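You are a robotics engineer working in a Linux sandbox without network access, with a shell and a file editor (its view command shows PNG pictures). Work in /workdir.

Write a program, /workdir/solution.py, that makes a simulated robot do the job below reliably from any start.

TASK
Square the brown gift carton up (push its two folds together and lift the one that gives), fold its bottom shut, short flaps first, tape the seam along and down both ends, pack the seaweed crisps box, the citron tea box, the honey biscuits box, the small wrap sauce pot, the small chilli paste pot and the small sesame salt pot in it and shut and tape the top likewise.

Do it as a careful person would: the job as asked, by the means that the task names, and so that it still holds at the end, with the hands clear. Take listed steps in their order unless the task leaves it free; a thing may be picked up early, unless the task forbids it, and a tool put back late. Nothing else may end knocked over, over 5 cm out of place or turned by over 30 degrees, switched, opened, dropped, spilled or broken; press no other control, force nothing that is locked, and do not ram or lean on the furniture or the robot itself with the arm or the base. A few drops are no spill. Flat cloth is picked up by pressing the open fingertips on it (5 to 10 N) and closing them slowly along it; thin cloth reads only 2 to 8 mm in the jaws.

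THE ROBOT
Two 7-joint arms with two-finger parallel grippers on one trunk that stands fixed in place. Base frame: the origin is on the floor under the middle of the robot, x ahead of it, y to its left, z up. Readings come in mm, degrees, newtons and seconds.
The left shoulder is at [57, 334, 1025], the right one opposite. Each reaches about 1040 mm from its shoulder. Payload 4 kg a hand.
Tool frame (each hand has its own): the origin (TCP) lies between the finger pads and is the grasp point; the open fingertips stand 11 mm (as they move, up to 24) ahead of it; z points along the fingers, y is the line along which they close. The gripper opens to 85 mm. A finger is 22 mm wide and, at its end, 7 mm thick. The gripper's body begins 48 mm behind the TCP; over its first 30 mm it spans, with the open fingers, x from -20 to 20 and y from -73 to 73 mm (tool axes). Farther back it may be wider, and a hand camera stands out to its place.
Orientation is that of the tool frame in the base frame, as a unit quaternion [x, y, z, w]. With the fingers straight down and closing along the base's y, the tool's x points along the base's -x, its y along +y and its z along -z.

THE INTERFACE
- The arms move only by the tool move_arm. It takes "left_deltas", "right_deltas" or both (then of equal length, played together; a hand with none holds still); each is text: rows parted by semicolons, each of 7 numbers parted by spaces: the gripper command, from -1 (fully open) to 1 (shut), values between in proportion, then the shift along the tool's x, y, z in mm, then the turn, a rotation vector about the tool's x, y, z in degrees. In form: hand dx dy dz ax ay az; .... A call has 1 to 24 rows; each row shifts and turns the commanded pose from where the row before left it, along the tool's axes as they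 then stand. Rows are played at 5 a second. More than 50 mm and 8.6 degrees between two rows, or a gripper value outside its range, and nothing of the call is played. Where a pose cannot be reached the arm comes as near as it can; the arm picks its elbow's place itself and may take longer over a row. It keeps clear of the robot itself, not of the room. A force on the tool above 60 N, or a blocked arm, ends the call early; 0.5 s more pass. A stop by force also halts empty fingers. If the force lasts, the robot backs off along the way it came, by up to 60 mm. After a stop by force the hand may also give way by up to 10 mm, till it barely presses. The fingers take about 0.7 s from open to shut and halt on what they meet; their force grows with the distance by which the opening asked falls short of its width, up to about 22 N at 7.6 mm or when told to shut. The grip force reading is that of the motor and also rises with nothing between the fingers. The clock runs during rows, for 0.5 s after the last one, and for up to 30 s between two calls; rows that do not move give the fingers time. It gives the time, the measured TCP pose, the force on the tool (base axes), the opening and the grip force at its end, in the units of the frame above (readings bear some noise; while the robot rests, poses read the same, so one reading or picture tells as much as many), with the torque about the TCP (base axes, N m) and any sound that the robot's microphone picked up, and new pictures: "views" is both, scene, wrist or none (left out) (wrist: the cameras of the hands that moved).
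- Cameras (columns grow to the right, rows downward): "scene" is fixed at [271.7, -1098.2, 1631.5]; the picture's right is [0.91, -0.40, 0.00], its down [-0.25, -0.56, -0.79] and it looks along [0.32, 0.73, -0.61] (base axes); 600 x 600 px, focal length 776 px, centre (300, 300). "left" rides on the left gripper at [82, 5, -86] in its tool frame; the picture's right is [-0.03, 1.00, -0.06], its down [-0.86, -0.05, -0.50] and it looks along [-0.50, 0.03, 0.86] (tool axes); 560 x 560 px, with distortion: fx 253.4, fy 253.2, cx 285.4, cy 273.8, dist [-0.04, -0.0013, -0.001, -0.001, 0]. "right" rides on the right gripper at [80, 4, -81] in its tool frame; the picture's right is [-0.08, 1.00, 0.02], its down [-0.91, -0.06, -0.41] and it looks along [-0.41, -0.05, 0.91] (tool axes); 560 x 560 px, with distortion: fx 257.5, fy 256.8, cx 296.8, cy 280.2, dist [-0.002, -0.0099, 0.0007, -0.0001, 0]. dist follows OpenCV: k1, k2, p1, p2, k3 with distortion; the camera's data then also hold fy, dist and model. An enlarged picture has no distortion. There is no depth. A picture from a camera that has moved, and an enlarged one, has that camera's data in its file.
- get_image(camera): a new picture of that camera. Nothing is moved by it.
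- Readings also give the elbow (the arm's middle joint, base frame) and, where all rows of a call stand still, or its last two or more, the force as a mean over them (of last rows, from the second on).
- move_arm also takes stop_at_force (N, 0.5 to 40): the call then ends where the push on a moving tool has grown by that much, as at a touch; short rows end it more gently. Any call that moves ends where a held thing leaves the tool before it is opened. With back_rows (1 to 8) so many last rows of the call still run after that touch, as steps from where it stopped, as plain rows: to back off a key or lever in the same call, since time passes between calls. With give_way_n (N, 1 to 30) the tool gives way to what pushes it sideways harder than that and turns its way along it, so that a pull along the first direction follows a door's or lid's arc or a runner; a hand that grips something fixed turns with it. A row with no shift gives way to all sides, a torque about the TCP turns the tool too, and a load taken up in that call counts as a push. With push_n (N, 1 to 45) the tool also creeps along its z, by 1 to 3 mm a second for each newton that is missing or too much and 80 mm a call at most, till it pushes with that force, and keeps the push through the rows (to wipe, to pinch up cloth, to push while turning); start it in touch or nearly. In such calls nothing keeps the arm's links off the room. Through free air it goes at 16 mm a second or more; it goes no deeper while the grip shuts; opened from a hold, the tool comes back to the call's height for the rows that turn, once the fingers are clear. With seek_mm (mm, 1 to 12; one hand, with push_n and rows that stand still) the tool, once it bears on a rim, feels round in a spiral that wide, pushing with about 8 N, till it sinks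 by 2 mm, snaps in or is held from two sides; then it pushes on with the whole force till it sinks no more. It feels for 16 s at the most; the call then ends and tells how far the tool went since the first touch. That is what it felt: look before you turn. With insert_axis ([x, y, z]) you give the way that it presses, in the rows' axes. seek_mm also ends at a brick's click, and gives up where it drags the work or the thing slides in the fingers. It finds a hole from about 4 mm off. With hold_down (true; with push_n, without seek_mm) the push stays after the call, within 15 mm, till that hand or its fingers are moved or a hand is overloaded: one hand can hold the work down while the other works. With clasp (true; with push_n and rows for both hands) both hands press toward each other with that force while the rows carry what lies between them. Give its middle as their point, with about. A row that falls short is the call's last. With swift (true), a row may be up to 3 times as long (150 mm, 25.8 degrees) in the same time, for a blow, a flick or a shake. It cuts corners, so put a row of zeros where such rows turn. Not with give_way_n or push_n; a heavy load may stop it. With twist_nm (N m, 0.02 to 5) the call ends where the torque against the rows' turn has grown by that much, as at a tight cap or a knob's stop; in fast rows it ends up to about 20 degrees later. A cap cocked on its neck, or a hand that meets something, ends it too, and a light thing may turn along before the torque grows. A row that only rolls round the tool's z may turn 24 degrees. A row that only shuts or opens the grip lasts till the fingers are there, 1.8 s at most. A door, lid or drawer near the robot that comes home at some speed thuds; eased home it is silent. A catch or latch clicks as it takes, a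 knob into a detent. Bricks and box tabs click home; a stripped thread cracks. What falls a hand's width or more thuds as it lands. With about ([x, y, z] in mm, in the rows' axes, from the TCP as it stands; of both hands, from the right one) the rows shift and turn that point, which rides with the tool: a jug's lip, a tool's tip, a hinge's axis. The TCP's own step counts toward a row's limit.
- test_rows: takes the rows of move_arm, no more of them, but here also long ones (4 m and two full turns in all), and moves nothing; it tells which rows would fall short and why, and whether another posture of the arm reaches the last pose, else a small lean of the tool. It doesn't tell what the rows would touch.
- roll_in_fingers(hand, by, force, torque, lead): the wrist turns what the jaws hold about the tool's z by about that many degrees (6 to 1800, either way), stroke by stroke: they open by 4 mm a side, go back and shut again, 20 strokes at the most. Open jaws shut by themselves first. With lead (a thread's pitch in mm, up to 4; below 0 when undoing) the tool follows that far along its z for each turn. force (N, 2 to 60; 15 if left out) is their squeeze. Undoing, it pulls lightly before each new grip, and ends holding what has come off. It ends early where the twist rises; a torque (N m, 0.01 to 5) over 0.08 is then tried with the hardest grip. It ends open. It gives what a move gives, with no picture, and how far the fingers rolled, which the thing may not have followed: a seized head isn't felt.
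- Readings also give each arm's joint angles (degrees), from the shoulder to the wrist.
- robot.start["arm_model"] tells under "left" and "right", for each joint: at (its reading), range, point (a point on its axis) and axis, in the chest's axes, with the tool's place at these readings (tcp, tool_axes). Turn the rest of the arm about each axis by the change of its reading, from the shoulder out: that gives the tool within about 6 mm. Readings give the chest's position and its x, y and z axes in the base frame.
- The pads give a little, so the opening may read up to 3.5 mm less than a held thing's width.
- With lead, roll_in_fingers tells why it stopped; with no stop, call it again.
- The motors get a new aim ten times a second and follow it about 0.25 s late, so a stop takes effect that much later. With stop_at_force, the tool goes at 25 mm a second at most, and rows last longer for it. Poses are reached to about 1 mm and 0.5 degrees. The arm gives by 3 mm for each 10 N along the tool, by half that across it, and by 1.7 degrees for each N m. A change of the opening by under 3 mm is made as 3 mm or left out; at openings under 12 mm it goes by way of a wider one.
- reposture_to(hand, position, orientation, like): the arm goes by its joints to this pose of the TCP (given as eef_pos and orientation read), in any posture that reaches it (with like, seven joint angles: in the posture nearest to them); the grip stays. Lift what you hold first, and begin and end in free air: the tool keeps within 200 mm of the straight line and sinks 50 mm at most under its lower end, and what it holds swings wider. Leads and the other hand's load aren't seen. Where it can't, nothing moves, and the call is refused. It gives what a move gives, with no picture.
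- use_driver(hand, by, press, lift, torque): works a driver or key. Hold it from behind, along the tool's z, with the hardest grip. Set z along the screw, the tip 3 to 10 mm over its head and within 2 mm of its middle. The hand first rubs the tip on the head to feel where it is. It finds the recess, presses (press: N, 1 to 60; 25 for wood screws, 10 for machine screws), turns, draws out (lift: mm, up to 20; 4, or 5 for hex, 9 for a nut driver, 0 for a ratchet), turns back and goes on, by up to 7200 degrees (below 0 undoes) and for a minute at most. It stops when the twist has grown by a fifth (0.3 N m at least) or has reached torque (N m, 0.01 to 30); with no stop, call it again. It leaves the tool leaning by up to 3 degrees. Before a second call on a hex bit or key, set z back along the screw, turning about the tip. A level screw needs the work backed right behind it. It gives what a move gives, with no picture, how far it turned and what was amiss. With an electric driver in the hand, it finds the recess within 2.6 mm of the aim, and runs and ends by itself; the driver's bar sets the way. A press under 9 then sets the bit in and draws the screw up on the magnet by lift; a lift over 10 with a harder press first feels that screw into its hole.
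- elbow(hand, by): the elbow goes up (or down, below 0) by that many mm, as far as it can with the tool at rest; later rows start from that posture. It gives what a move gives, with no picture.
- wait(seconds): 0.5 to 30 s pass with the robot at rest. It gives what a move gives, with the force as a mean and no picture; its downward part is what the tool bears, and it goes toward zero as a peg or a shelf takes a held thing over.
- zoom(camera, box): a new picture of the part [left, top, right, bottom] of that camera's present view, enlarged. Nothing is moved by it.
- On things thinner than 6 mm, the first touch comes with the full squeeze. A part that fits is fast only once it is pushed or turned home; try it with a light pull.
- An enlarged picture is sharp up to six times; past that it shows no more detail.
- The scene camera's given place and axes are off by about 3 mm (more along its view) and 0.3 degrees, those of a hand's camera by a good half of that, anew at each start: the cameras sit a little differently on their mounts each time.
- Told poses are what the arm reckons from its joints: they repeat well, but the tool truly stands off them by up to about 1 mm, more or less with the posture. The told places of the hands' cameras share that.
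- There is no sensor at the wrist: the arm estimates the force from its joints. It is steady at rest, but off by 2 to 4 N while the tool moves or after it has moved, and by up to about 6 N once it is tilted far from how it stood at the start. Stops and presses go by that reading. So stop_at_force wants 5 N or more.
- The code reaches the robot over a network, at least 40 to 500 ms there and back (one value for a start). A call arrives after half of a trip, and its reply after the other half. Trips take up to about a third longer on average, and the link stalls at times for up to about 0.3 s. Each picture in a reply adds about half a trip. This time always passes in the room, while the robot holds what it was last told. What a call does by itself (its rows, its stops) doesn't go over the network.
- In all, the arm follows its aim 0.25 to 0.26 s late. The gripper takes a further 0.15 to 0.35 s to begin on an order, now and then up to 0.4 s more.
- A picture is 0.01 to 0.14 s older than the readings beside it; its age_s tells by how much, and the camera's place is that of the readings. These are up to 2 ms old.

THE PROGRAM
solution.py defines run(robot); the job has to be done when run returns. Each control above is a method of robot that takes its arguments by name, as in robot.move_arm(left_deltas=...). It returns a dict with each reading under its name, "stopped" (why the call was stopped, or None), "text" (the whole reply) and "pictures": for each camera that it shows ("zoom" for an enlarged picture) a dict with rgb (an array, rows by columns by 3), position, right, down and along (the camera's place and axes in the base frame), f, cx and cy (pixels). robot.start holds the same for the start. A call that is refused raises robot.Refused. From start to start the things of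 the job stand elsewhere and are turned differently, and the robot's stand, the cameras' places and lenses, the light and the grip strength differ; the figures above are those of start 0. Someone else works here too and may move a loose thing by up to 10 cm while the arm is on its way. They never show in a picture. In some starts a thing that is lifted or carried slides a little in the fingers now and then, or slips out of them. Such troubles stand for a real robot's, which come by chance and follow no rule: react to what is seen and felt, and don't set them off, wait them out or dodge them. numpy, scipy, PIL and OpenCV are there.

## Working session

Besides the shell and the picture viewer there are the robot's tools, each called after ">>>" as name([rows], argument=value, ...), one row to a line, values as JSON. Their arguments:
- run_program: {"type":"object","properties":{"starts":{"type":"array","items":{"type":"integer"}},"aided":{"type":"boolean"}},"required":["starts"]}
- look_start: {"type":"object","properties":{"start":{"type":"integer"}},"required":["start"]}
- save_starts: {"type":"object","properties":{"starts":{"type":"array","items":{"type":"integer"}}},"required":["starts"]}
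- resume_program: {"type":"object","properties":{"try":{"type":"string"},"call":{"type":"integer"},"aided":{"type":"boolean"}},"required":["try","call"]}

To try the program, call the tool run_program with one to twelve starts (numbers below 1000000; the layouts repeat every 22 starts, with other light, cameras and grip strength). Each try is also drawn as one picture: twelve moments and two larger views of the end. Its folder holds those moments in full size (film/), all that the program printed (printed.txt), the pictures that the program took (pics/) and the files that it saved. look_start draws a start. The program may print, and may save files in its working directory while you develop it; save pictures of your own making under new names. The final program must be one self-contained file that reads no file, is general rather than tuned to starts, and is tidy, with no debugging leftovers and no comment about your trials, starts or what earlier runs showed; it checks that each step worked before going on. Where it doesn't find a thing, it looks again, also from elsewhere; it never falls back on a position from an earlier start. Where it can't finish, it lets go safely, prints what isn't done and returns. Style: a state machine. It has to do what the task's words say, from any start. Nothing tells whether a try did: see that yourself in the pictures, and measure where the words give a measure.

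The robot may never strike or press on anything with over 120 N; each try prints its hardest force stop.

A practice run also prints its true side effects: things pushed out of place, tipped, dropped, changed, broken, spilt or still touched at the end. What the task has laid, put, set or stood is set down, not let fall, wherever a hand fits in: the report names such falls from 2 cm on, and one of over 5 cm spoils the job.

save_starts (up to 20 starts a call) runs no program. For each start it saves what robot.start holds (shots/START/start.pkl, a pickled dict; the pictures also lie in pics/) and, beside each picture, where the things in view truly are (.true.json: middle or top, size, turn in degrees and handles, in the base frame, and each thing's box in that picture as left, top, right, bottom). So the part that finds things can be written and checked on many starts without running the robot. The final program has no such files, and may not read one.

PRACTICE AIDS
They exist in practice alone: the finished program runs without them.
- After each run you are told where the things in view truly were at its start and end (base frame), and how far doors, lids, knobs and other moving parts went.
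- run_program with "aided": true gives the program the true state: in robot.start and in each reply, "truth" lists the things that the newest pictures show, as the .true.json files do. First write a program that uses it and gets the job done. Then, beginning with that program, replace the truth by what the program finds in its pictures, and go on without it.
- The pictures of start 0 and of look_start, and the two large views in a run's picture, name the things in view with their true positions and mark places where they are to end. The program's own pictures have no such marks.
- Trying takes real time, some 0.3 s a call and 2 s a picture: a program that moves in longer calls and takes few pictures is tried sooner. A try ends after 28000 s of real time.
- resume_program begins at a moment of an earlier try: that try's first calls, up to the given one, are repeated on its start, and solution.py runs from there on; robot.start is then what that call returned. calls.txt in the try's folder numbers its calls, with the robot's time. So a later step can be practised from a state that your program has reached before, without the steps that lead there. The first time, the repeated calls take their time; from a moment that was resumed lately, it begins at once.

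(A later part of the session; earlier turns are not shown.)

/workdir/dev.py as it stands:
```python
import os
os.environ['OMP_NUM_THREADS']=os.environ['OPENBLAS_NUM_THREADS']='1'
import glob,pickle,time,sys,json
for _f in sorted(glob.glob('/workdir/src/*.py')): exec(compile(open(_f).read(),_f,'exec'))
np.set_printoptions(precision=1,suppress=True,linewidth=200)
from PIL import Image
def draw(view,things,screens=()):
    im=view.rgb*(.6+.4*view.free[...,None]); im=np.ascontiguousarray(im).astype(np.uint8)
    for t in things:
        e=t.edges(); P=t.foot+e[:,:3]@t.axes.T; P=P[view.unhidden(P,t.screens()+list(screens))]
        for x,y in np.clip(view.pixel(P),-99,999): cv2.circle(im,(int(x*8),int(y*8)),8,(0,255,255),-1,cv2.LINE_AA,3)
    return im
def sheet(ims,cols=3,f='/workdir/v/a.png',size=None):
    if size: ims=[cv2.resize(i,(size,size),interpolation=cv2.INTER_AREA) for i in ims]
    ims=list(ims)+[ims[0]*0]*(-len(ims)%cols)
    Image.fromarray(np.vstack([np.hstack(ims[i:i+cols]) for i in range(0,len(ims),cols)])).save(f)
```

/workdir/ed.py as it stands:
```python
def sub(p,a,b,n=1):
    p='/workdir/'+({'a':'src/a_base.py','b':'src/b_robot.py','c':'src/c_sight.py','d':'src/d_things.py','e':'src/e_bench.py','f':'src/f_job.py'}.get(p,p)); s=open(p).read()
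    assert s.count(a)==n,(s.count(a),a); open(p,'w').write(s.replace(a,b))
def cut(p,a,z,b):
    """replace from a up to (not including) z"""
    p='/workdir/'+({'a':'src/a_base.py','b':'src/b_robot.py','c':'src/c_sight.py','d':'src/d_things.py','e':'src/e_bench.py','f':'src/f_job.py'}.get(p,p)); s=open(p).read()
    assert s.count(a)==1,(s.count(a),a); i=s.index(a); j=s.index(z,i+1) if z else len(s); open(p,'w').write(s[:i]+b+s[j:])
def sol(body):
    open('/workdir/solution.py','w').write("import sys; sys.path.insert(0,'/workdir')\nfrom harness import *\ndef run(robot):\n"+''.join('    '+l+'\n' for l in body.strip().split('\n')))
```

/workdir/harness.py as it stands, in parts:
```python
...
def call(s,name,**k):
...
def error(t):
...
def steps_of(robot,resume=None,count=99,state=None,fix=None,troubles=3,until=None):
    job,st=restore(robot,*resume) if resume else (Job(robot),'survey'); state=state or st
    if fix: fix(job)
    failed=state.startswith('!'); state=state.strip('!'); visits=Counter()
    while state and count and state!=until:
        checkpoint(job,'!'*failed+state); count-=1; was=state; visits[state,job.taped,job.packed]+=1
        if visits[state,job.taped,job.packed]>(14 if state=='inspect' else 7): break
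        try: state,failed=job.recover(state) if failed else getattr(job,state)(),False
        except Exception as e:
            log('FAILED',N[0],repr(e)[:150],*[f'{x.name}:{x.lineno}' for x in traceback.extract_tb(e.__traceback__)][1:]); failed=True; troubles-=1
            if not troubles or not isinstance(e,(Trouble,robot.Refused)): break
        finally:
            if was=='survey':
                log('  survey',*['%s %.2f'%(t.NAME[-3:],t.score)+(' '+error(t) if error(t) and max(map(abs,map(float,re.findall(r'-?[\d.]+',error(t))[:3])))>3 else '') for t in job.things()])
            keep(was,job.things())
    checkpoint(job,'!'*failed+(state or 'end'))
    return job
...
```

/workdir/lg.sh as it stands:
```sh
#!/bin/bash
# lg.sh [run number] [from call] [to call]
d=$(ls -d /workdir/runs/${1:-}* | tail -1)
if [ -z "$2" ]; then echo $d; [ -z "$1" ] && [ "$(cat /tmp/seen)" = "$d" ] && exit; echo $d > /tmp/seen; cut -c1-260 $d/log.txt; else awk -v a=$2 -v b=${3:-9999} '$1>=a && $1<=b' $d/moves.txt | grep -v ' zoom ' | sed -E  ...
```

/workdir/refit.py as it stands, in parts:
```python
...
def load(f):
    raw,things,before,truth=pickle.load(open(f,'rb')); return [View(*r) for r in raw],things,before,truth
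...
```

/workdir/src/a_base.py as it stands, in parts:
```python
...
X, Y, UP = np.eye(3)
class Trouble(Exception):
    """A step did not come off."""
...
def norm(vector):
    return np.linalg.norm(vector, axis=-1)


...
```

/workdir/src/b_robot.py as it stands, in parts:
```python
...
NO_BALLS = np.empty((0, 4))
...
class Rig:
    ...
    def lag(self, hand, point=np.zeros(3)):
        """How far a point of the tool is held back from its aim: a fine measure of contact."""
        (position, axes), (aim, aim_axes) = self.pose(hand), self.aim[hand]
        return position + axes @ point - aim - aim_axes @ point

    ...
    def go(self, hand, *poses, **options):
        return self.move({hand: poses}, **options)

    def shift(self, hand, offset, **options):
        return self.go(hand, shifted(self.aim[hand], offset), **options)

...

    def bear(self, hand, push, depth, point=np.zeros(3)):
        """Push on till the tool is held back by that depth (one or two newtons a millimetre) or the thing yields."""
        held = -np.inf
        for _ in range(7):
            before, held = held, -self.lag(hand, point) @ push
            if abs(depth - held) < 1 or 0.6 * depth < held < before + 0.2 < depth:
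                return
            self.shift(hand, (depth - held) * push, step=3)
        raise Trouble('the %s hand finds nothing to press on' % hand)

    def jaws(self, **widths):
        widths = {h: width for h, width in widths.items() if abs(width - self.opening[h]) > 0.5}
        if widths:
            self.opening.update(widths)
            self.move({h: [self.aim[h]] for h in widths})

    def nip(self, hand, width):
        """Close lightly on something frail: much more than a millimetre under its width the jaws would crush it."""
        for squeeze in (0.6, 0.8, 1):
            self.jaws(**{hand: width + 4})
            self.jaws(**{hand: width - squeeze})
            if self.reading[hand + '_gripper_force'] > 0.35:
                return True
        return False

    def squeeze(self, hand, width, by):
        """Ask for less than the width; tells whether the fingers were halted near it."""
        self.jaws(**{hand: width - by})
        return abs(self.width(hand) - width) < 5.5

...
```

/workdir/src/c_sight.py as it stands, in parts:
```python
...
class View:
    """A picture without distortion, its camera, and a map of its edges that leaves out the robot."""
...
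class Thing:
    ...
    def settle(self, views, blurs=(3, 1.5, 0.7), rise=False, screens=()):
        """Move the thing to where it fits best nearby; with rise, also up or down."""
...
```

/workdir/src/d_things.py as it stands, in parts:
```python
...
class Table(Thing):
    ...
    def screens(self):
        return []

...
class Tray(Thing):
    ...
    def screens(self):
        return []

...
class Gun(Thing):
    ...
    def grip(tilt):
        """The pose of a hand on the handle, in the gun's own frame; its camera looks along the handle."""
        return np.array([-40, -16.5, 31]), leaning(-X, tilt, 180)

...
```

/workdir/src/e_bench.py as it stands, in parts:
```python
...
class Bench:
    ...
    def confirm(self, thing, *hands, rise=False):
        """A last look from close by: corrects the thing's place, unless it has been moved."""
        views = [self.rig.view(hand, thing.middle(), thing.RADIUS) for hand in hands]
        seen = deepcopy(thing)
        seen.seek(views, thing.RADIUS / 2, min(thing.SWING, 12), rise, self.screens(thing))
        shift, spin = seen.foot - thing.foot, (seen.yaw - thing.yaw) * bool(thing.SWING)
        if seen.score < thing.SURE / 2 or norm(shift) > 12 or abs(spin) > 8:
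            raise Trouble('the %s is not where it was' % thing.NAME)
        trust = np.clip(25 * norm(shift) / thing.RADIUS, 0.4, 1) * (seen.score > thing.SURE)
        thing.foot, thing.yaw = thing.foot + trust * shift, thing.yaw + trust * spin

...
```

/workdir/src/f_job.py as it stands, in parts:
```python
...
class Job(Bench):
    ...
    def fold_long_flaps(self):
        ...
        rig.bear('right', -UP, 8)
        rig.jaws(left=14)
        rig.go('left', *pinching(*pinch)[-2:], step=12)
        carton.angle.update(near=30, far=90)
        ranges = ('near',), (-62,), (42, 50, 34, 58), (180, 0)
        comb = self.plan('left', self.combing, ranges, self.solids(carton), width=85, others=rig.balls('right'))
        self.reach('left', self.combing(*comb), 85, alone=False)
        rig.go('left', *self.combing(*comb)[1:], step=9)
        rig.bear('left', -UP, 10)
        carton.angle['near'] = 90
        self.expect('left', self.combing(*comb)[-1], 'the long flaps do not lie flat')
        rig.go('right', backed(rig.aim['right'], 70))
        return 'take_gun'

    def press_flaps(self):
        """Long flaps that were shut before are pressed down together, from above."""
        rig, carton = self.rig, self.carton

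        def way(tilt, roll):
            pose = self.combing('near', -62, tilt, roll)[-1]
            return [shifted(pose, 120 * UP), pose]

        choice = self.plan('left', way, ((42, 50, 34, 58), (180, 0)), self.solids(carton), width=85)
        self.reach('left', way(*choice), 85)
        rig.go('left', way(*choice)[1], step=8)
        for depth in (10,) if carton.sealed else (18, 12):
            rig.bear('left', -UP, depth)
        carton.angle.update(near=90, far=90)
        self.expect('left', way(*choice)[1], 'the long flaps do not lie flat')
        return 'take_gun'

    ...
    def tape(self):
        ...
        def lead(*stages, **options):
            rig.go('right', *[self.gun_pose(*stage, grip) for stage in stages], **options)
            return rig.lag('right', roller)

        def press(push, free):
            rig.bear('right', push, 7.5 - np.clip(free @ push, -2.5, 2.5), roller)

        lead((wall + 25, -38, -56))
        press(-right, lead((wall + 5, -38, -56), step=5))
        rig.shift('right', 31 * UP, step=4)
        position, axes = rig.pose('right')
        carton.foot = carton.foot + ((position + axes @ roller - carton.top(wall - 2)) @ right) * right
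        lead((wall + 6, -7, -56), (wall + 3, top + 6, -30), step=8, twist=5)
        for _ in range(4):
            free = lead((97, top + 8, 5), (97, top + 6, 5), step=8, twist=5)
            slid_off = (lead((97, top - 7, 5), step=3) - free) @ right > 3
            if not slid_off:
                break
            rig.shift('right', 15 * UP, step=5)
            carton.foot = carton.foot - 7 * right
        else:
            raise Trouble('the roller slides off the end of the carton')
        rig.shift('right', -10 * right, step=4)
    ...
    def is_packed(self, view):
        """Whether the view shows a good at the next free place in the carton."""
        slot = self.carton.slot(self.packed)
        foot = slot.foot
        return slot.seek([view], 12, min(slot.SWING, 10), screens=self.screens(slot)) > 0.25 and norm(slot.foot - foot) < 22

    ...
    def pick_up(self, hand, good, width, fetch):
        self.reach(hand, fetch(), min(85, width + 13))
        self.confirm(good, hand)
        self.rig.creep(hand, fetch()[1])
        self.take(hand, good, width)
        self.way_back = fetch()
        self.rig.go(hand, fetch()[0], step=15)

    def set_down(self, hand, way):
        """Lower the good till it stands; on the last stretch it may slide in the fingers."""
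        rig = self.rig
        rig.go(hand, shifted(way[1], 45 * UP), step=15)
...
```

>>> resume_program(try="056_start41", call=163, aided=true)

```text
start 41: the program ran to its end; ended at 576 s after 116 calls; force stops 0; side effects: gift carton back bottom is still touched; gift carton front bottom is still touched; picture: runs/059_start41/film.png
truly, at the start (base frame, mm): brown gift carton middle [670.0, -205.0, 732.0], turned -111.0 degrees; seaweed crisps box middle [623.0, 172.0, 752.0], turned 11.0 degrees; brown gift carton inside top [633.0, -190.0, 814.0], turned -111.0 degrees; citron tea box middle [643.0, 3.0, 752.0], turned -6.0 degrees; honey biscuits box middle [629.0, 98.0, 752.0], turned 166.0 degrees; small wrap sauce pot middle [702.0, 169.0, 752.0], turned -91.0 degrees; small chilli paste pot middle [706.0, 86.0, 752.0], turned -53.0 degrees; small sesame salt pot middle [735.0, 21.0, 752.0], turned 173.0 degrees; brown gift carton back bottom flap middle [532.0, -323.0, 742.0], turned to 0.0 degrees (shut 90.0, open 0.0); brown gift carton right bottom flap middle [527.0, -348.0, 735.0], turned to -0.0 degrees (shut 90.0, open 0.0); brown gift carton front bottom flap middle [590.0, -174.0, 732.0], turned to 0.0 degrees (shut 90.0, open 0.0); brown gift carton left bottom flap middle [602.0, -152.0, 739.0], turned to 0.0 degrees (shut 90.0, open 0.0); brown gift carton back wall middle [613.0, -354.0, 742.0], turned to 178.0 degrees (shut 90.0, open 0.0); goods tray middle [664.0, 96.0, 736.0], turned 7.0 degrees; brown gift carton left wall middle [679.0, -181.0, 739.0], turned to 2.0 degrees (shut 90.0, open 0.0); brown gift carton back top flap middle [693.0, -385.0, 742.0], turned to 0.0 degrees (shut 90.0, open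 0.0)
truly, at the end (base frame, mm): brown gift carton middle [567.0, -241.0, 857.0], turned -92.0 degrees; seaweed crisps box middle [623.0, 172.0, 752.0], turned 11.0 degrees; citron tea box middle [643.0, 3.0, 752.0], turned -6.0 degrees; honey biscuits box middle [629.0, 98.0, 752.0], turned 166.0 degrees; small wrap sauce pot middle [702.0, 169.0, 752.0], turned -91.0 degrees; small chilli paste pot middle [706.0, 86.0, 752.0], turned -53.0 degrees; small sesame salt pot middle [735.0, 21.0, 752.0], turned 173.0 degrees; brown gift carton left bottom flap middle [650.0, -180.0, 899.0], turned to 89.0 degrees (shut 90.0, open 0.0); brown gift carton front bottom flap middle [604.0, -242.0, 918.0], turned to 67.3 degrees (shut 90.0, open 0.0); brown gift carton back bottom flap middle [694.0, -250.0, 922.0], turned to 62.1 degrees (shut 90.0, open 0.0); brown gift carton left wall middle [653.0, -139.0, 857.0], turned to 88.3 degrees (shut 90.0, open 0.0); red tape gun middle [739.0, -540.0, 759.0], turned -1.0 degrees; brown gift carton back wall middle [730.0, -251.0, 857.0], turned to 91.7 degrees (shut 90.0, open 0.0); brown gift carton right bottom flap middle [647.0, -312.0, 900.0], turned to 88.8 degrees (shut 90.0, open 0.0); brown gift carton left top flap middle [653.0, -139.0, 775.0], turned to -0.0 degrees (shut 90.0, open 0.0); brown gift carton right wall middle [644.0, -353.0, 857.0], turned to 88.3 degrees (shut 90.0, open 0.0)
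truly, parts that move: brown gift carton back bottom flap turns from 90 (shut) to 0 (open) degrees: 0 at the start, 0 to 90 on the way, 62.1 at the end; brown gift carton right bottom flap turns from 90 (shut) to 0 (open) degrees: -0 at the start, -0 to 89.7 on the way, 88.8 at the end; brown gift carton front bottom flap turns from 90 (shut) to 0 (open) degrees: 0 at the start, 0 to 90 on the way, 67.3 at the end; brown gift carton left bottom flap turns from 90 (shut) to 0 (open) degrees: 0 at the start, 0 to 89.7 on the way, 89 at the end; brown gift carton back wall turns from 90 (shut) to 0 (open) degrees: 178 at the start, 91.7 to 178 on the way, 91.7 at the end; brown gift carton left wall turns from 90 (shut) to 0 (open) degrees: 2 at the start, 2 to 88.3 on the way, 88.3 at the end; brown gift carton back top flap turns from 90 (shut) to 0 (open) degrees: 0 at the start, 0 to 1.4 on the way, 1.4 at the end; brown gift carton left top flap turns from 90 (shut) to 0 (open) degrees: -0 at the start, -0 to -0 on the way, -0 at the end
```

```bash
cd /workdir && ./lg.sh
```

```text
/workdir/runs/059_start41
   168 at tape gun [737.5 -547. 729.3] 1.0 s=0.56 err [-2.5 1. -0.7] -0
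  G 174 t22 z31 o3 down [0.3 -0.2 30.8] [-94. -17.6 30.] th-0.5 21.2
  G 176 up [-0. -0. 29.4] [-93.4 -17.3 30.7] th0.8 20.5
  G 178 shaken [0.4 0.1 29.4] [-93. -17.1 30.4] th0.6 20.9
   184 at tape gun [736.5 -545.6 729.3] 0.6 s=0.57 err [-1.5 0.4 -0.7] -0
  G 190 t22 z31 o3 down [0.3 -0.7 30.] [-92.8 -16.8 28.8] th-0.7 20.8
  G 192 up [0.5 -0.1 28.9] [-92.7 -17.3 30.8] th1.2 20.7
  G 194 shaken [1.1 0.2 28.9] [-93.1 -17. 31.2] th1.4 21.0
   200 at tape gun [734.8 -545.2 729.3] 0.2 s=0.57 err [-2.2 0.8 -0.7] 0
  G 206 t12 z31 o3 down [-0.5 -0.4 30.5] [-93.6 -16.7 29.3] th-0.7 21.1
  G 208 up [1.8 -0.5 27.8] [-91.5 -17.6 34.3] th4.0 20.5
  G 210 shaken [0.9 0.2 27.9] [-92.3 -17.2 34.9] th4.3 21.0
   216 at tape gun [735.4 -542.9 729.3] -0.3 s=0.57 err [-1.6 1.1 -0.7] -0
  G 222 t27 z32 o3 down [3.4 -0.7 31.6] [-89.5 -17.4 30.5] th-0.7 20.3
  G 224 up [3.6 -0.6 30.6] [-89.3 -17.2 31.4] th0.5 20.5
  G 226 shaken [4.3 -0.1 31.5] [-89.6 -16.7 32.3] th0.5 20.9
   232 at tape gun [736.7 -542.7 729.3] -0.6 s=0.57 err [-2.3 0.3 -0.7] 0
  G 238 t17 z31 o3 down [0.5 -0.6 30.] [-93.4 -16.5 28.9] th-0.7 20.9
  G 240 up [0.4 0.2 29.6] [-92.5 -17.4 30.6] th0.7 21.0
  G 242 shaken [0.7 0.4 29.4] [-93.2 -17.3 31.2] th1.1 21.1
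   248 at tape gun [736.9 -540.7 729.3] -0.8 s=0.56 err [-2.1 0.3 -0.7] 0
  G 254 t22 z34 o3 down [-0.4 -0.5 29.3] [-93.1 -17.7 28.9] th-0.3 20.9
  G 256 up [4.2 0.3 17.5] [-82.9 -17. 51.5] th21.4 20.4
  G 258 shaken [3.5 0.5 15.7] [-82.5 -16.9 53.] th23.4 21.1
   264 at tape gun [734.6 -539.8 729.3] -1.1 s=0.57 err [-2.4 1.2 -0.7] -0
  G 270 t22 z31 o-2 down [4.3 -0.1 31.6] [-89.4 -17.3 30.4] th-0.7 20.6
  G 272 up [4.7 -0.6 30.3] [-89. -17.8 32.2] th1.1 20.8
  G 274 shaken [4.8 0.3 29.5] [-88.9 -16.8 31.5] th1.2 20.4
```

```bash
cd /workdir && W=130 ./lg.sh 056_start39 134 151; echo; grep -E "confirm carton|locate carton" runs/056_start33/log.txt | sed -n 3,10p | cut -c1-150; for r in "33 29[6-9]|3[012][0-9]" "33 39[0-9]|4[01][0-9]" "60 2[89][0-9]|3[01][0-9]" "60 14[0-9]|15[0-9]|38[0-9]|39[0-9]" "43 3[4-9][0-9]|4[0-2][0-9]"; do set -- $r; echo "-- $1"; grep -E "^ +($2) " runs/056_start$1/log.txt | cut -c1-110; done
```

```text
134 move lead:427 r p[637.1 -691.7 950.7] lag[-0.8 -0.2 0.2] F[-0.1 -2.8 0.2] w22.1/22.4 
135 move lead:427 r p[637.6 -671.3 950.3] lag[-0.5 0.2 -0.2] F[0.5 -2.7 -0.5] w22.1/21.5 
136 move press:431 r p[637.7 -666.2 950.6] lag[-0.5 -2.2 0.1] F[0.8 -6. 0.2] w22.1/21.9 
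137 move press:431 r p[637.2 -664.3 950.9] lag[-1. -4.9 0.4] F[1.6 -8.4 0.1] w22.1/22.5 heard: rip 
138 move press:431 r p[637.2 -663.5 951.2] lag[-1.1 -5.2 0.7] F[1.6 -9.4 0.4] w22.1/21.8 
139 move tape:435 r p[637.4 -663. 980.8] lag[-0.9 -4.7 -0.7] F[0.6 -7.3 -1.2] w22.1/22.1 heard: rip, rip 
140 move lead:427 r p[638.4 -619.2 1074.4] lag[-0.3 0.1 -0.3] F[0.6 -2. -0.9] w22.1/22.0 
141 move lead:427 r p[639.1 -492.1 1119.8] lag[-1.2 -3.3 0.4] F[0.4 -7. -0.4] w23.2/21.6 
142 move lead:427 r p[639.1 -490.4 1110.2] lag[-1.2 -1.6 3.8] F[0.2 -5.2 4.6] w23.2/21.7 
143 move tape:448 r p[639.6 -482.4 1110.7] lag[-0.8 -3.6 4.3] F[0.9 -7. 4.] w24.0/22.3 
144 move press:431 r p[640.2 -482. 1110.6] lag[-0.2 -3.2 8.] F[0.2 -6.5 9.5] w24.0/21.8 
145 move tape:450 r p[640.4 -394.8 1105.] lag[-1.1 -10.2 2.4] F[1.8 -12.3 0.] w37.1/21.9 
146 move tape:450 r p[640.6 -374.3 1104.3] lag[-1.1 -5.4 1.7] F[0.3 -6.7 0.9] w37.6/21.1 
147 move tape:453 l p[640.5 -288.5 988.7] lag[0.1 -0.1 0.6] F[2. -2.1 1.3] w85.0/0.0 heard: snap 
148 repo tape:454 l p[581.9 415.9 1101.6] lag F[0.6 -2.9 0.3] w85.0/0.1 
149 repo tape:454 l p[441.2 524.7 1085.1] lag F[0.7 -2.7 -2.] w85.0/0.1 
150 move press:431 r p[641.6 -368.4 1097.] lag[-0.1 0.5 1.] F[0. -2. 0.1] w22.1/21.9 
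151 move press:431 r p[641.5 -368.7 1090.3] lag[-0.2 0.2 0.8] F[-0.5 -2.3 0.2] w22.1/22.2 

   65 locate carton [684.3 -297.1 741.9] -109.3 s=0.39 l=2 n=-4 c=89 err [1.8 1.9 -1.6] lw=88.4
   73 confirm carton [689.1 -308.4 741.9] -105.1 s=0.19 l=2 n=-4 c=89 err [6.6 -9.4 -1.6] lw=88.4 rw=88.4
   81 locate carton [684.3 -296.9 741.9] -109.4 s=0.41 n=-5 c=89 err [1.8 2.1 -1.6] lw=88.4
   89 confirm carton [689.2 -307.9 741.9] -105.4 s=0.19 n=-5 c=89 err [6.7 -8.9 -1.6] lw=88.4 rw=88.4
   97 locate carton [684.4 -296.9 741.9] -109.3 s=0.39 n=-5 c=89 err [1.9 2.1 -1.6] lw=88.4
   105 confirm carton [689.3 -308. 741.9] -105.3 s=0.19 n=-5 c=89 err [6.8 -9. -1.6] lw=88.4 rw=88.4
   113 locate carton [684.7 -296.7 741.9] -109.3 s=0.39 n=-4 c=89 err [2.2 2.3 -1.6] lw=88.4
   121 confirm carton [688.8 -307.5 741.9] -105.5 s=0.20 n=-4 c=89 err [6.3 -8.5 -1.6] lw=88.4 rw=88.4
-- 33
   296 packed True pot [662.5 -307. 745.4] -0.0 s=0.52 err [0.5 1. -0.6] -35
   300 confirm pot [637.8 -41.9 745.9] 7.8 s=0.62 err [-3.2 5.1 -1.1] -39
   306 confirm carton [659.1 -305.3 741.9] -89.7 s=0.29 c=90 err [1.1 5.2 -2.1] fb=90 lb=89.7 lw=89.8
   312 packed True pot [658.9 -251.5 748.9] -5.5 s=0.56 err [0.9 3.5 -1.1] -3
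   316 confirm pot [799.5 -26.2 745.9] 10.8 s=0.55 err [2.5 2.8 -1.1] 50
   324 locate carton [662. -309.7 741.9] -89.9 s=0.27 n=-2 c=90 err [4. 0.8 -2.1] lb=89.7 lw=89.8 rw=89.8
   327 packed False pot [651. -390.1 748.9] -20.9 s=0.10 err [-11. -82.1 2.9] -56
-- 33
   390 confirm box [800.6 55.8 745.9] 89.2 s=0.56 err [1.6 0.8 -1.1] 0
   399 confirm carton [657.7 -310.5 741.9] -89.5 s=0.18 n=-2 c=90 err [-0.3 0. -2.1] fb=90 rb=89.7 rw=89.8
   405 packed False box [657.5 -370.3 784.9] -22.1 s=0.19 err [-4.5 -62.3 1.9] -22
   412 locate carton [661.7 -309.9 741.9] -89.8 s=0.27 n=-2 c=90 err [3.7 0.6 -2.1] lb=89.7 lw=89.8 rw=89.8
   415 packed False box [644.6 -367.4 784.9] -8.6 s=0.21 err [-17.4 -59.4 1.9] -9
-- 60
   280 packed True pot [634.7 -282.9 744.7] 13.8 s=0.64 err [-0.3 -0.9 -2.3] -52
   284 confirm pot [593.9 72. 745.2] -44.5 s=0.64 err [-1.1 -0. -1.8] -85
   290 confirm carton [634.9 -281.6 741.2] -90.4 s=0.29 c=90 err [0.4 0.9 -1.8] bb=90.2 fb=90.2 lb=89.9 lw=90
   296 packed True pot [635.1 -226. 748.2] -9.3 s=0.62 err [0.1 -0. -1.8] 16
   300 confirm pot [672. 75.7 745.2] -51.7 s=0.69 err [1. 0.7 -1.8] -88
   308 locate carton [634.2 -284.3 741.2] -90.3 s=0.34 c=90 err [-0.3 -1.8 -1.8] lb=89.9 lw=90 rw=90
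   311 packed False pot [626.7 -338.2 748.2] 5.4 s=0.10 err [-8.3 -56.2 1.2] -61
   317 confirm pot [617.6 76.5 745.2] 25.7 s=0.72 err [2.6 0.5 -1.8] -8
-- 60
   149 confirm tape gun [678.5 -587.2 741.2] 26.2 s=0.51 err [2.5 -0.2 -1.8] 0
   153 locate tape gun [674.2 -590.9 741.2] 26.6 s=0.50 
   157 confirm tape gun [677.9 -587.6 741.2] 26.4 s=0.52 err [1.9 -0.6 -1.8] 0
   382 confirm carton [635.2 -295.8 741.2] -90.2 s=0.19 c=90 err [0.7 -13.3 -1.8] bb=90.2 rb=89.9 rw=90
   396 locate carton [634.4 -284.2 741.2] -90.3 s=0.33 f=-2 c=90 err [-0.1 -1.7 -1.8] lb=89.9 lw=90 rw=90
   399 packed False box [643.6 -339.4 784.2] 12.3 s=0.23 err [9.6 -54.4 1.2] 12
-- 43
   358 confirm box [627.5 -142.1 748.] -100.6 s=0.12 err [1.5 157.9 -41.] 79
   366 locate carton [627.2 -299.7 748.] -90.4 s=0.34 c=90 err [0.7 -0.7 -2.] lb=89.8 lw=89.5 rw=89.5
   370 packed False box [634.9 -249.1 791.] -21.9 s=0.23 err [8.9 50.9 2.] -22
   375 confirm box [711.9 26.9 752.] 6.4 s=0.33 err [1.9 0.9 -1.] -1
   395 confirm box [633.5 -92. 748.] -43.9 s=0.16 err [-78.5 -119. -5.] -50
   402 locate carton [627.4 -299.4 748.] -90.4 s=0.33 c=90 err [0.9 -0.4 -2.] lb=89.8 lw=89.5 rw=89.5
   405 packed False box [634.8 -255.4 791.] -3.1 s=0.19 err [8.8 44.6 2.] -3
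   410 confirm box [714. 27.3 752.] 5.9 s=0.34 err [2. 0.3 -1.] -0
```

```bash
cd /workdir && W=130 ./lg.sh 056_start25 134 139;  W=130 ./lg.sh 056_start39 118 123; cat > nips.py <<'E'
import sys,re,glob
for d in sorted(sum([glob.glob(f'runs/{a}*') for a in sys.argv[1:]],[])):
    L=[l for l in open(d+'/moves.txt') if ' zoom ' not in l]; out=[]
    for l in L:
        w=l.split(); m=re.search(r' w([\d.]+)/([\d.]+)',l)
        if len(w)>3 and w[2].split(':')[0] in('pick_up','pack','set_down') and m:
            x=float(m[1])
            if 42<x<51 or 68<x<77: out.append((w[0]+w[3]+' ' if not out else '')+w[2][:2]+m[1]+'/'+m[2]+('!' if 'stopped' in l else ''))
            elif out and w[2].startswith('set_down'):
                print(d[5:],*out); out=[]
E
python3 nips.py 056 | cut -c1-230; grep -h "packed .* box" runs/05[246]*/log.txt | awk '{print $3,$9}' | sort | tr '\n' ' '
```

```text
134 repo fold_long_flaps:362 l p[880.6 -165.1 1080.] lag F[-0.3 -1.7 -2.2] w85.0/0.2 
135 repo fold_long_flaps:362 l p[578.6 -299.6 1046.4] lag F[0.1 -0.6 -0.4] w85.0/0.2 
136 repo fold_long_flaps:362 l p[553.2 -306.7 1054.2] lag F[1.1 -0.2 -0.2] w85.0/0.1 
137 move fold_long_flaps:363 l p[588.5 -309.1 927.8] lag[0.3 -1.8 7.2] F[0.8 -2.7 7.4] w85.0/2.1 
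138 move fold_long_flaps:364 l p[589. -308.9 925.] lag[0.8 -1.6 7.2] F[0.8 -3.2 6.3] w85.0/0.9 
139 move fold_long_flaps:367 r p[589.9 -406.8 989.3] lag[-0.6 0.4 0.4] F[-0.4 1.9 0.9] w0.0/22.5 
118 repo fold_long_flaps:362 l p[897.1 -146.2 1041.4] lag F[1.8 -3.2 2.2] w85.0/0.0 
119 repo fold_long_flaps:362 l p[674.9 -279.3 1027.5] lag F[2.4 -2. 0.2] w85.0/0.1 
120 repo fold_long_flaps:362 l p[606.2 -307.4 1063.3] lag F[-0.2 -4. 1.3] w85.0/0.0 
121 move fold_long_flaps:363 l p[641.3 -309.6 938.1] lag[1.1 -1.2 8.9] F[2.3 -3.4 8.9] w85.0/0.7 
122 move fold_long_flaps:364 l p[640.9 -309.7 936.5] lag[0.7 -1.3 8.4] F[2. -2.8 9.] w85.0/0.4 
123 move fold_long_flaps:367 r p[642. -412.2 998.9] lag[-0.5 0.2 0.6] F[0.2 -2. 1.5] w0.0/18.3 
056_start32 326l pi76.4/0.4 pi72.0/0.8 pi71.6/0.8 pa72.0/1.2 se71.6/1.0 se72.0/1.4 se71.6/1.3
056_start32 342r pi76.4/0.1 pi71.6/1.1 pi71.6/0.7 pa71.6/0.9 pa71.6/0.7 se71.6/0.7 se71.6/0.5 se71.6/0.7
056_start32 359r pi76.4/0.0 pi71.6/0.6 pi71.6/0.8 pa71.6/1.2 pa71.6/0.7 se71.6/0.4 se71.6/0.5 se71.6/1.2
056_start32 376r pi76.4/0.1 pi72.0/1.1 pi72.0/1.2 pa72.0/1.1 pa72.0/1.0 se72.0/1.6 se72.0/1.1 se72.0/1.4
056_start33 352r pi75.8/0.1 pi72.2/0.0 pi75.8/0.0 pi72.2/0.2 pi75.8/0.0 pi71.8/1.2 pi71.8/1.3 pa71.8/1.2 pa71.8/1.3 se71.8/0.7 se71.8/1.1 se71.8/1.3
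056_start33 375r pi76.2/0.1 pi71.8/0.8 pi71.8/1.3 pa71.8/1.3 pa71.8/1.7 se71.8/1.4 se71.8/1.1 se72.2/2.0
056_start33 392r pi75.8/0.0 pi72.2/0.2 pi75.8/0.0 pi72.2/0.5 pi72.2/0.1 pa72.2/0.1 pa72.2/0.0 se72.2/0.0 se72.2/0.1 se72.2/0.1
056_start33 422r pi75.8/0.1 pi72.2/0.1 pi75.8/0.1 pi72.2/0.1 pi75.8/0.0 pi71.8/0.9 pi71.8/1.5 pa71.8/1.7 pa71.8/1.3 se71.8/0.9 se71.8/1.5 se71.8/1.4
056_start43 306l pi76.4/0.1 pi72.0/0.9 pi72.0/1.3 pa72.0/1.5 se72.0/1.3 se72.0/1.2 se72.0/1.8
056_start43 323r pi76.0/0.1 pi72.0/0.2 pi76.0/0.1 pi72.0/1.8 pi72.0/1.0 pa72.0/1.5 pa72.0/1.4 se72.0/1.2 se72.0/1.0 se72.0/1.8
056_start43 341l pi50.0/0.1 pi46.1/0.6 pi46.1/0.1 pa46.1/0.0 pa46.1/0.1 pa46.1/0.1 se46.1/0.1 se46.1/0.0 se46.1/0.1
056_start43 377l pi50.0/0.1 pi46.1/0.4 pi46.1/0.0 pa46.1/0.1 pa46.1/0.0 pa46.1/0.1 se45.6/0.0 se45.6/0.1 se45.6/0.0
056_start43 412l pi50.4/0.1 pi45.6/1.2 pi45.6/0.6 pa45.6/1.3 pa45.6/1.4 pa45.6/0.5 se45.6/0.8 se45.6/0.9 se45.6/1.3
056_start45 321r pi76.4/0.1 pi71.5/0.8 pi71.5/1.3 pa71.5/1.5 pa71.5/0.8 se71.5/0.7 se71.5/1.4 se71.5/1.8
056_start45 338r pi76.4/0.0 pi71.5/1.0 pi71.5/1.1 pa71.5/1.2 pa71.5/1.1 se71.5/1.1 se71.5/1.0 se71.5/1.5
056_start45 355r pi76.4/0.0 pi72.0/1.9 pi71.5/1.4 pa72.0/1.5 pa72.0/1.3 se72.0/1.0 se72.0/1.3 se72.0/1.9
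056_start60 335r pi76.3/0.1 pi71.6/0.3 pi76.3/0.0 pi72.1/0.6 pi71.6/0.5 pa71.6/0.7 pa71.6/0.7 se71.6/0.5 se71.6/1.0 se72.1/0.6
056_start60 354r pi76.0/0.1 pi72.1/0.5 pi72.1/0.0 pa72.1/0.4 pa72.1/0.1 pa72.1/0.2 se72.1/0.3 se72.1/0.4 se72.1/0.5
056_start60 372r pi76.0/0.1 pi72.1/0.2 pi76.0/0.1 pi72.1/0.0 pi76.0/0.1 pi71.6/1.8 pi71.6/2.6 pa71.6/2.3 pa71.6/2.2 pa71.6/2.1 se71.6/2.0 se71.6/2.2 se71.6/3.2
056_start60 407r pi76.3/0.0 pi72.1/1.4 pi71.6/1.1 pa71.6/1.5 pa71.6/1.6 se71.6/1.7 se71.6/1.9 se72.1/1.2
False s=0.19 False s=0.19 False s=0.21 False s=0.23 False s=0.23 True s=0.34 True s=0.42 True s=0.44 True s=0.45 True s=0.48 True s=0.49 True s=0.52 True s=0.52 True s=0.54 True s=0.54 True s=0.55 True s=0.56 True s=0.57 True s=0.58 True s=0.59 True s=0.61 True s=0.62 True s=0.62 True s=0.64 True s=0.65 True s=0.65 True s=0.67 True s=0.68 True s=0.68 True s=0.68 True s=0.68 True s=0.69 
```

```bash
cd /workdir; python3 - <<'E'
from ed import *
cut('b',"    def bear(self","    def jaws(","""    def bear(self, hand, push, depth, point=np.zeros(3), loose=False):
        \"\"\"Push on till the tool is held back by that depth, at about a newton a millimetre, or a loose thing slides.\"\"\"
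        held = -np.inf
        for _ in range(7):
            before, held = held, -self.lag(hand, point) @ push
            if abs(depth - held) < 1 or loose and 0.6 * depth < held < before + 0.2 < depth:
                return
            self.shift(hand, (depth - held) * push, step=3)
        if held < 0.6 * depth:
            raise Trouble('the %s hand finds nothing to press on' % hand)

""")
cut('b',"        for squeeze in (0.6, 0.8, 1):","    def squeeze(","""        for squeeze in (0.7, 0.8, 0.9, 1, 1, 1.1):
            self.jaws(**{hand: width + 4})
            self.jaws(**{hand: width - squeeze})
            if self.grip_force(hand) > 0.65:
                return True
        return False

    def grip_force(self, hand):
        \"\"\"The mean of a few readings; a single one is too noisy for a light grip.\"\"\"
        return np.mean([self.call('wait', seconds=0.5)[hand + '_gripper_force'] for _ in range(3)])

""")
sub('f',"""        rig.bear('left', -UP, 10)
        carton.angle['near'] = 90""","""        rig.bear('left', -UP, 14)
        carton.angle['near'] = 90""")
sub('f',"(10,) if carton.sealed else (18, 12)","(12,) if carton.sealed else (22, 15)")
sub('f',"-2.5, 2.5), roller)","-2.5, 2.5), roller, loose=True)")
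sub('f',"""        lead((wall + 6, -7, -56), (wall + 3, top + 6, -30), step=8, twist=5)
        for _ in range(4):
            free = lead((97, top + 8, 5), (97, top + 6, 5), step=8, twist=5)""","""        lead((wall + 6, -7, -56), (wall + 6, top + 14, -30), step=8, twist=5)
        for _ in range(4):
            free = lead((97, top + 16, 5), (97, top + 9, 5), step=8, twist=5)""")
sub('f',"""        self.rig.go(hand, fetch()[0], step=15)
""","""        self.rig.go(hand, fetch()[0], step=15)
        if self.rig.grip_force(hand) < 0.2:
            self.rig.load[hand] = NO_BALLS
            raise Trouble('the %s has not come up with the hand' % good.NAME)
""")
E
cat > conf.py <<'E'
from dev import *
import harness
for f in sorted(glob.glob('runs/05[46]*/v_*_confirm.pkl')):
    raw,things,b,T=pickle.load(open(f,'rb'))
    V=[View(*r) for r in raw]; harness.TRUTH.update(T); harness.FRESH[:]=list(T)
    def err(t):
        m=re.findall(r'-?[\d.]+',harness.error(t).split(']')[0]) if 'err' in harness.error(t) else [np.nan]*2
        return np.hypot(*map(float,m[:2]))
    loc=deepcopy(b); loc.settle(V,rise=isinstance(b,FlatCarton)); s=things[0]
    tag=[l.split()[2].split(':')[0] for l in open(f[:f.rindex('/')]+'/moves.txt') if l.split()[0]==str(int(f.split('_')[-2]))][0]
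    print(f[5:22],b.NAME.replace(' ','_'),tag,'%.2f %.2f %.1f %.1f %.1f %.1f %.1f'%(loc.score,s.score,norm(loc.foot-b.foot),norm(s.foot-b.foot),err(b),err(loc),err(s)),flush=True)
E
./py conf.py > conf.txt; python3 - <<'E'
import numpy as np,collections
D=collections.defaultdict(list)
for l in open('/workdir/conf.txt'):
    w=l.split(); v=list(map(float,w[3:])); D[w[1],w[2]].append(v)
    if v[3]>8: print(l.strip())
for k,v in D.items():
    v=np.array(v); print(k,len(v),'loc score',np.nanpercentile(v[:,0],[0,10,50]).round(2),'err before/local/seek',*[np.nanpercentile(v[:,i],[50,90]).round(1) for i in(4,5,6)])
E
```

```text
054_start33/v_072 carton roll_over 0.19 0.19 9.8 10.0 2.5 10.2 10.4
056_start33/v_018 flat_carton open_up 0.35 0.35 9.0 8.9 2.7 3.4 3.3
056_start33/v_073 carton roll_over 0.19 0.19 12.2 12.3 2.6 11.5 11.5
056_start33/v_089 carton roll_over 0.19 0.19 12.1 12.1 2.8 11.2 11.1
056_start33/v_105 carton roll_over 0.19 0.19 12.5 12.1 2.8 11.7 11.3
056_start33/v_121 carton roll_over 0.20 0.20 11.5 11.6 3.2 10.4 10.6
056_start43/v_358 box pick_up 0.05 0.12 7.0 28.0 171.7 177.8 157.9
056_start43/v_395 box pick_up 0.09 0.16 2.1 45.6 173.8 172.2 142.6
056_start60/v_149 tape_gun grasp_gun 0.51 0.51 12.6 12.6 10.0 2.5 2.5
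056_start60/v_382 carton pack 0.17 0.19 5.3 12.6 1.1 5.9 13.3
056_start60/v_412 carton pack 0.18 0.18 12.1 12.0 1.7 13.7 13.7
('flat_carton', 'make_room') 19 loc score [0.41 0.44 0.57] err before/local/seek [2.8 3.4] [1.9 2.6] [2.2 2.8]
('flat_carton', 'open_up') 15 loc score [0.25 0.32 0.35] err before/local/seek [2.4 3.4] [1.7 2.7] [1.6 2.7]
('carton', 'square_up') 15 loc score [0.27 0.28 0.34] err before/local/seek [1.7 2.6] [3.2 6.4] [3.1 6.2]
('carton', 'roll_over') 32 loc score [0.17 0.19 0.23] err before/local/seek [2.3 3.2] [ 3.  10.4] [ 3.2 10.6]
('carton', 'fold_short_flaps') 21 loc score [0.24 0.26 0.32] err before/local/seek [2.5 3.7] [1.8 3.9] [1.8 3.9]
('carton', 'fold_long_flaps') 21 loc score [0.19 0.25 0.28] err before/local/seek [4.  5.2] [1.6 3.1] [1.7 3.1]
('tape_gun', 'grasp_gun') 39 loc score [0.48 0.5  0.53] err before/local/seek [2.6 5.4] [2.3 3.8] [2.3 3.9]
('pot', 'pick_up') 27 loc score [0.45 0.57 0.66] err before/local/seek [2.6 4.2] [2.  3.2] [2.1 3.4]
('carton', 'pack') 42 loc score [0.17 0.18 0.27] err before/local/seek [1.9 4.1] [2.6 5.5] [2.6 5.8]
('box', 'pick_up') 28 loc score [0.05 0.34 0.56] err before/local/seek [2.8 4.4] [2.1 3.8] [2.1 3.9]
```

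```bash
cd /workdir && python3 - <<'E'
from ed import *
sub('e',"""        if seen.score < thing.SURE / 2 or norm(shift) > 12 or abs(spin) > 8:""","""        plain = seen.score > 0.27
        if seen.score < 0.6 * thing.SURE or norm(shift) > (12 if plain else 20) or abs(spin) > 8:""")
sub('e',"0.4, 1) * (seen.score > thing.SURE)","0.4, 1) * plain")
sub('f',"screens=self.screens(slot)) > 0.25","screens=self.screens(slot)) > 0.28")
E
W=140 ./lg.sh 056_start45 423 460 | grep -v " repo "; ls runs/056_start45/o_4[67]*
```

```text
423 move lead:427 r p[579.5 -642.9 862.4] lag[0.2 -0. -0.5] F[1.6 -0.2 -5.4] w22.1/39.3 
424 move press:431 r p[579. -638.2 863.3] lag[-0.3 -2.8 0.4] F[0.8 -2.4 -5.7] w22.1/39.7 
425 move press:431 r p[578.4 -637.4 863.7] lag[-0.9 -6.1 0.8] F[1.1 -5.3 -5.9] w22.1/39.6 heard: rip 
426 move tape:435 r p[578.5 -636.8 894.1] lag[-0.8 -5.5 0.2] F[0.9 -4.2 -6.6] w22.1/39.8 heard: rip 
427 move lead:427 r p[579.3 -593.4 987.3] lag[-0. -0.2 0.3] F[2. 0.5 -6.6] w22.1/40.0 
428 move lead:427 r p[579.3 -463.2 1031.4] lag[-0. -0.2 0.] F[1.2 1.4 -5.8] w22.1/40.0 heard: rip 
429 move lead:427 r p[581.5 -465.3 1029.2] lag[2.2 -2.3 10.8] F[1.1 0.3 14.8] w22.1/39.4 
430 move tape:444 r p[578.8 -463.4 1032.5] lag[-0.5 -0.4 -0.9] F[0.3 1.4 -5.1] w22.1/39.6 
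431 move lead:427 r p[579.2 -455.5 1031.2] lag[-0.1 0.5 -0.2] F[0.5 0.6 -5.8] w22.1/39.8 
432 move lead:427 r p[581.5 -457.3 1029.] lag[2.2 -1.3 10.6] F[-0.6 0.4 13.9] w22.1/40.4 
433 move tape:448 r p[581.9 -449.6 1029.3] lag[2.5 -3.6 10.9] F[-0.3 -2.4 15.] w22.1/40.1 
434 move press:431 r p[581.9 -448.7 1029.2] lag[2.5 -2.7 7.4] F[0.7 -0.6 7.7] w22.1/39.8 
435 move tape:450 r p[580.5 -353.1 1029.3] lag[1.1 -1.4 7.5] F[0.6 -1.6 7.7] w22.1/39.5 heard: rip, rip, rip 
436 move tape:450 r p[580.2 -338.2 1029.2] lag[0.8 -2.2 7.4] F[0.8 -1.7 9.] w22.1/39.9 heard: rip 
437 move tape:453 l p[581. -262.4 894.9] lag[0.4 0.7 1.] F[-0.7 -2.5 0.5] w85.0/0.0 
440 move tape:456 r p[579.7 -263. 1029.] lag[0.3 -2. 7.2] F[1.3 -1.2 8.2] w22.1/39.4 heard: rip, rip 
441 move lead:427 r p[578. -101.7 988.8] lag[-1.5 -1.5 0.] F[0.6 0.7 -3.2] w22.1/40.3 
442 move lead:427 r p[577.8 -37.7 885.6] lag[-1.7 -1.3 -0.3] F[-0.2 1.2 -3.5] w22.1/39.6 
443 move tape:467 l p[441.7 524.9 1085.1] lag[0.2 -0.3 0.2] F[0.1 -3.4 0.1] w30.4/0.1 
446 move tape:468 l p[576.8 -311.9 856.2] lag[0.2 0.6 0.8] F[-0.4 -1.1 1.7] w30.4/0.1 
447 move tape:469 l p[577. -312.2 853.9] lag[0.4 0.3 10.7] F[-2.8 2.9 12.6] w30.4/0.9 
448 move tape:469 l p[577. -312.2 853.9] lag[0.4 0.3 13.] F[-3.4 3.8 14.7] w30.4/0.8 
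449 move press:431 r p[578.2 -44.6 885.6] lag[-1.3 -0.7 -0.3] F[-1.4 2. -4.] w22.1/39.5 
450 move press:431 r p[577.5 -50.9 886.2] lag[-2. 0.2 0.3] F[-1.3 4.8 -4.7] w22.1/40.0 
451 move press:431 r p[576.9 -53.5 886.] lag[-2.6 3.4 0.1] F[-1.3 9. -5.2] w22.1/39.1 
452 move press:431 r p[576.9 -54.7 886.6] lag[-2.6 4.3 0.7] F[-1.1 10.8 -5.] w22.1/39.9 
453 move press:431 r p[576.6 -55.1 886.4] lag[-2.9 4.9 0.5] F[-0.8 11.4 -5.3] w22.1/39.7 
454 move tape:471 r p[576.3 -55.3 856.3] lag[-3.2 4.7 1.4] F[0.6 10. -3.3] w22.1/40.3 
455 move lead:427 r p[578. -42.3 853.9] lag[-1.5 -0.9 -1.] F[1.2 0.8 -4.6] w22.1/39.4 
456 move tape:473 l p[576.9 -312.5 923.4] lag[0.3 -0. 1.] F[1.2 -1. 1.] w30.4/0.0 
459 move lead:427 r p[577.9 -146.1 948.] lag[-1.5 -1.1 0.4] F[1.8 1.7 -5.6] w22.1/39.6 
460 move lead:427 r p[577.8 -99.6 963.4] lag[-1.7 -1.8 -0.3] F[0.1 0.9 -3.3] w22.1/39.7 
runs/056_start45/o_461_tape.jpg
runs/056_start45/o_475_locate.jpg
runs/056_start45/o_479_check_tape.jpg
```

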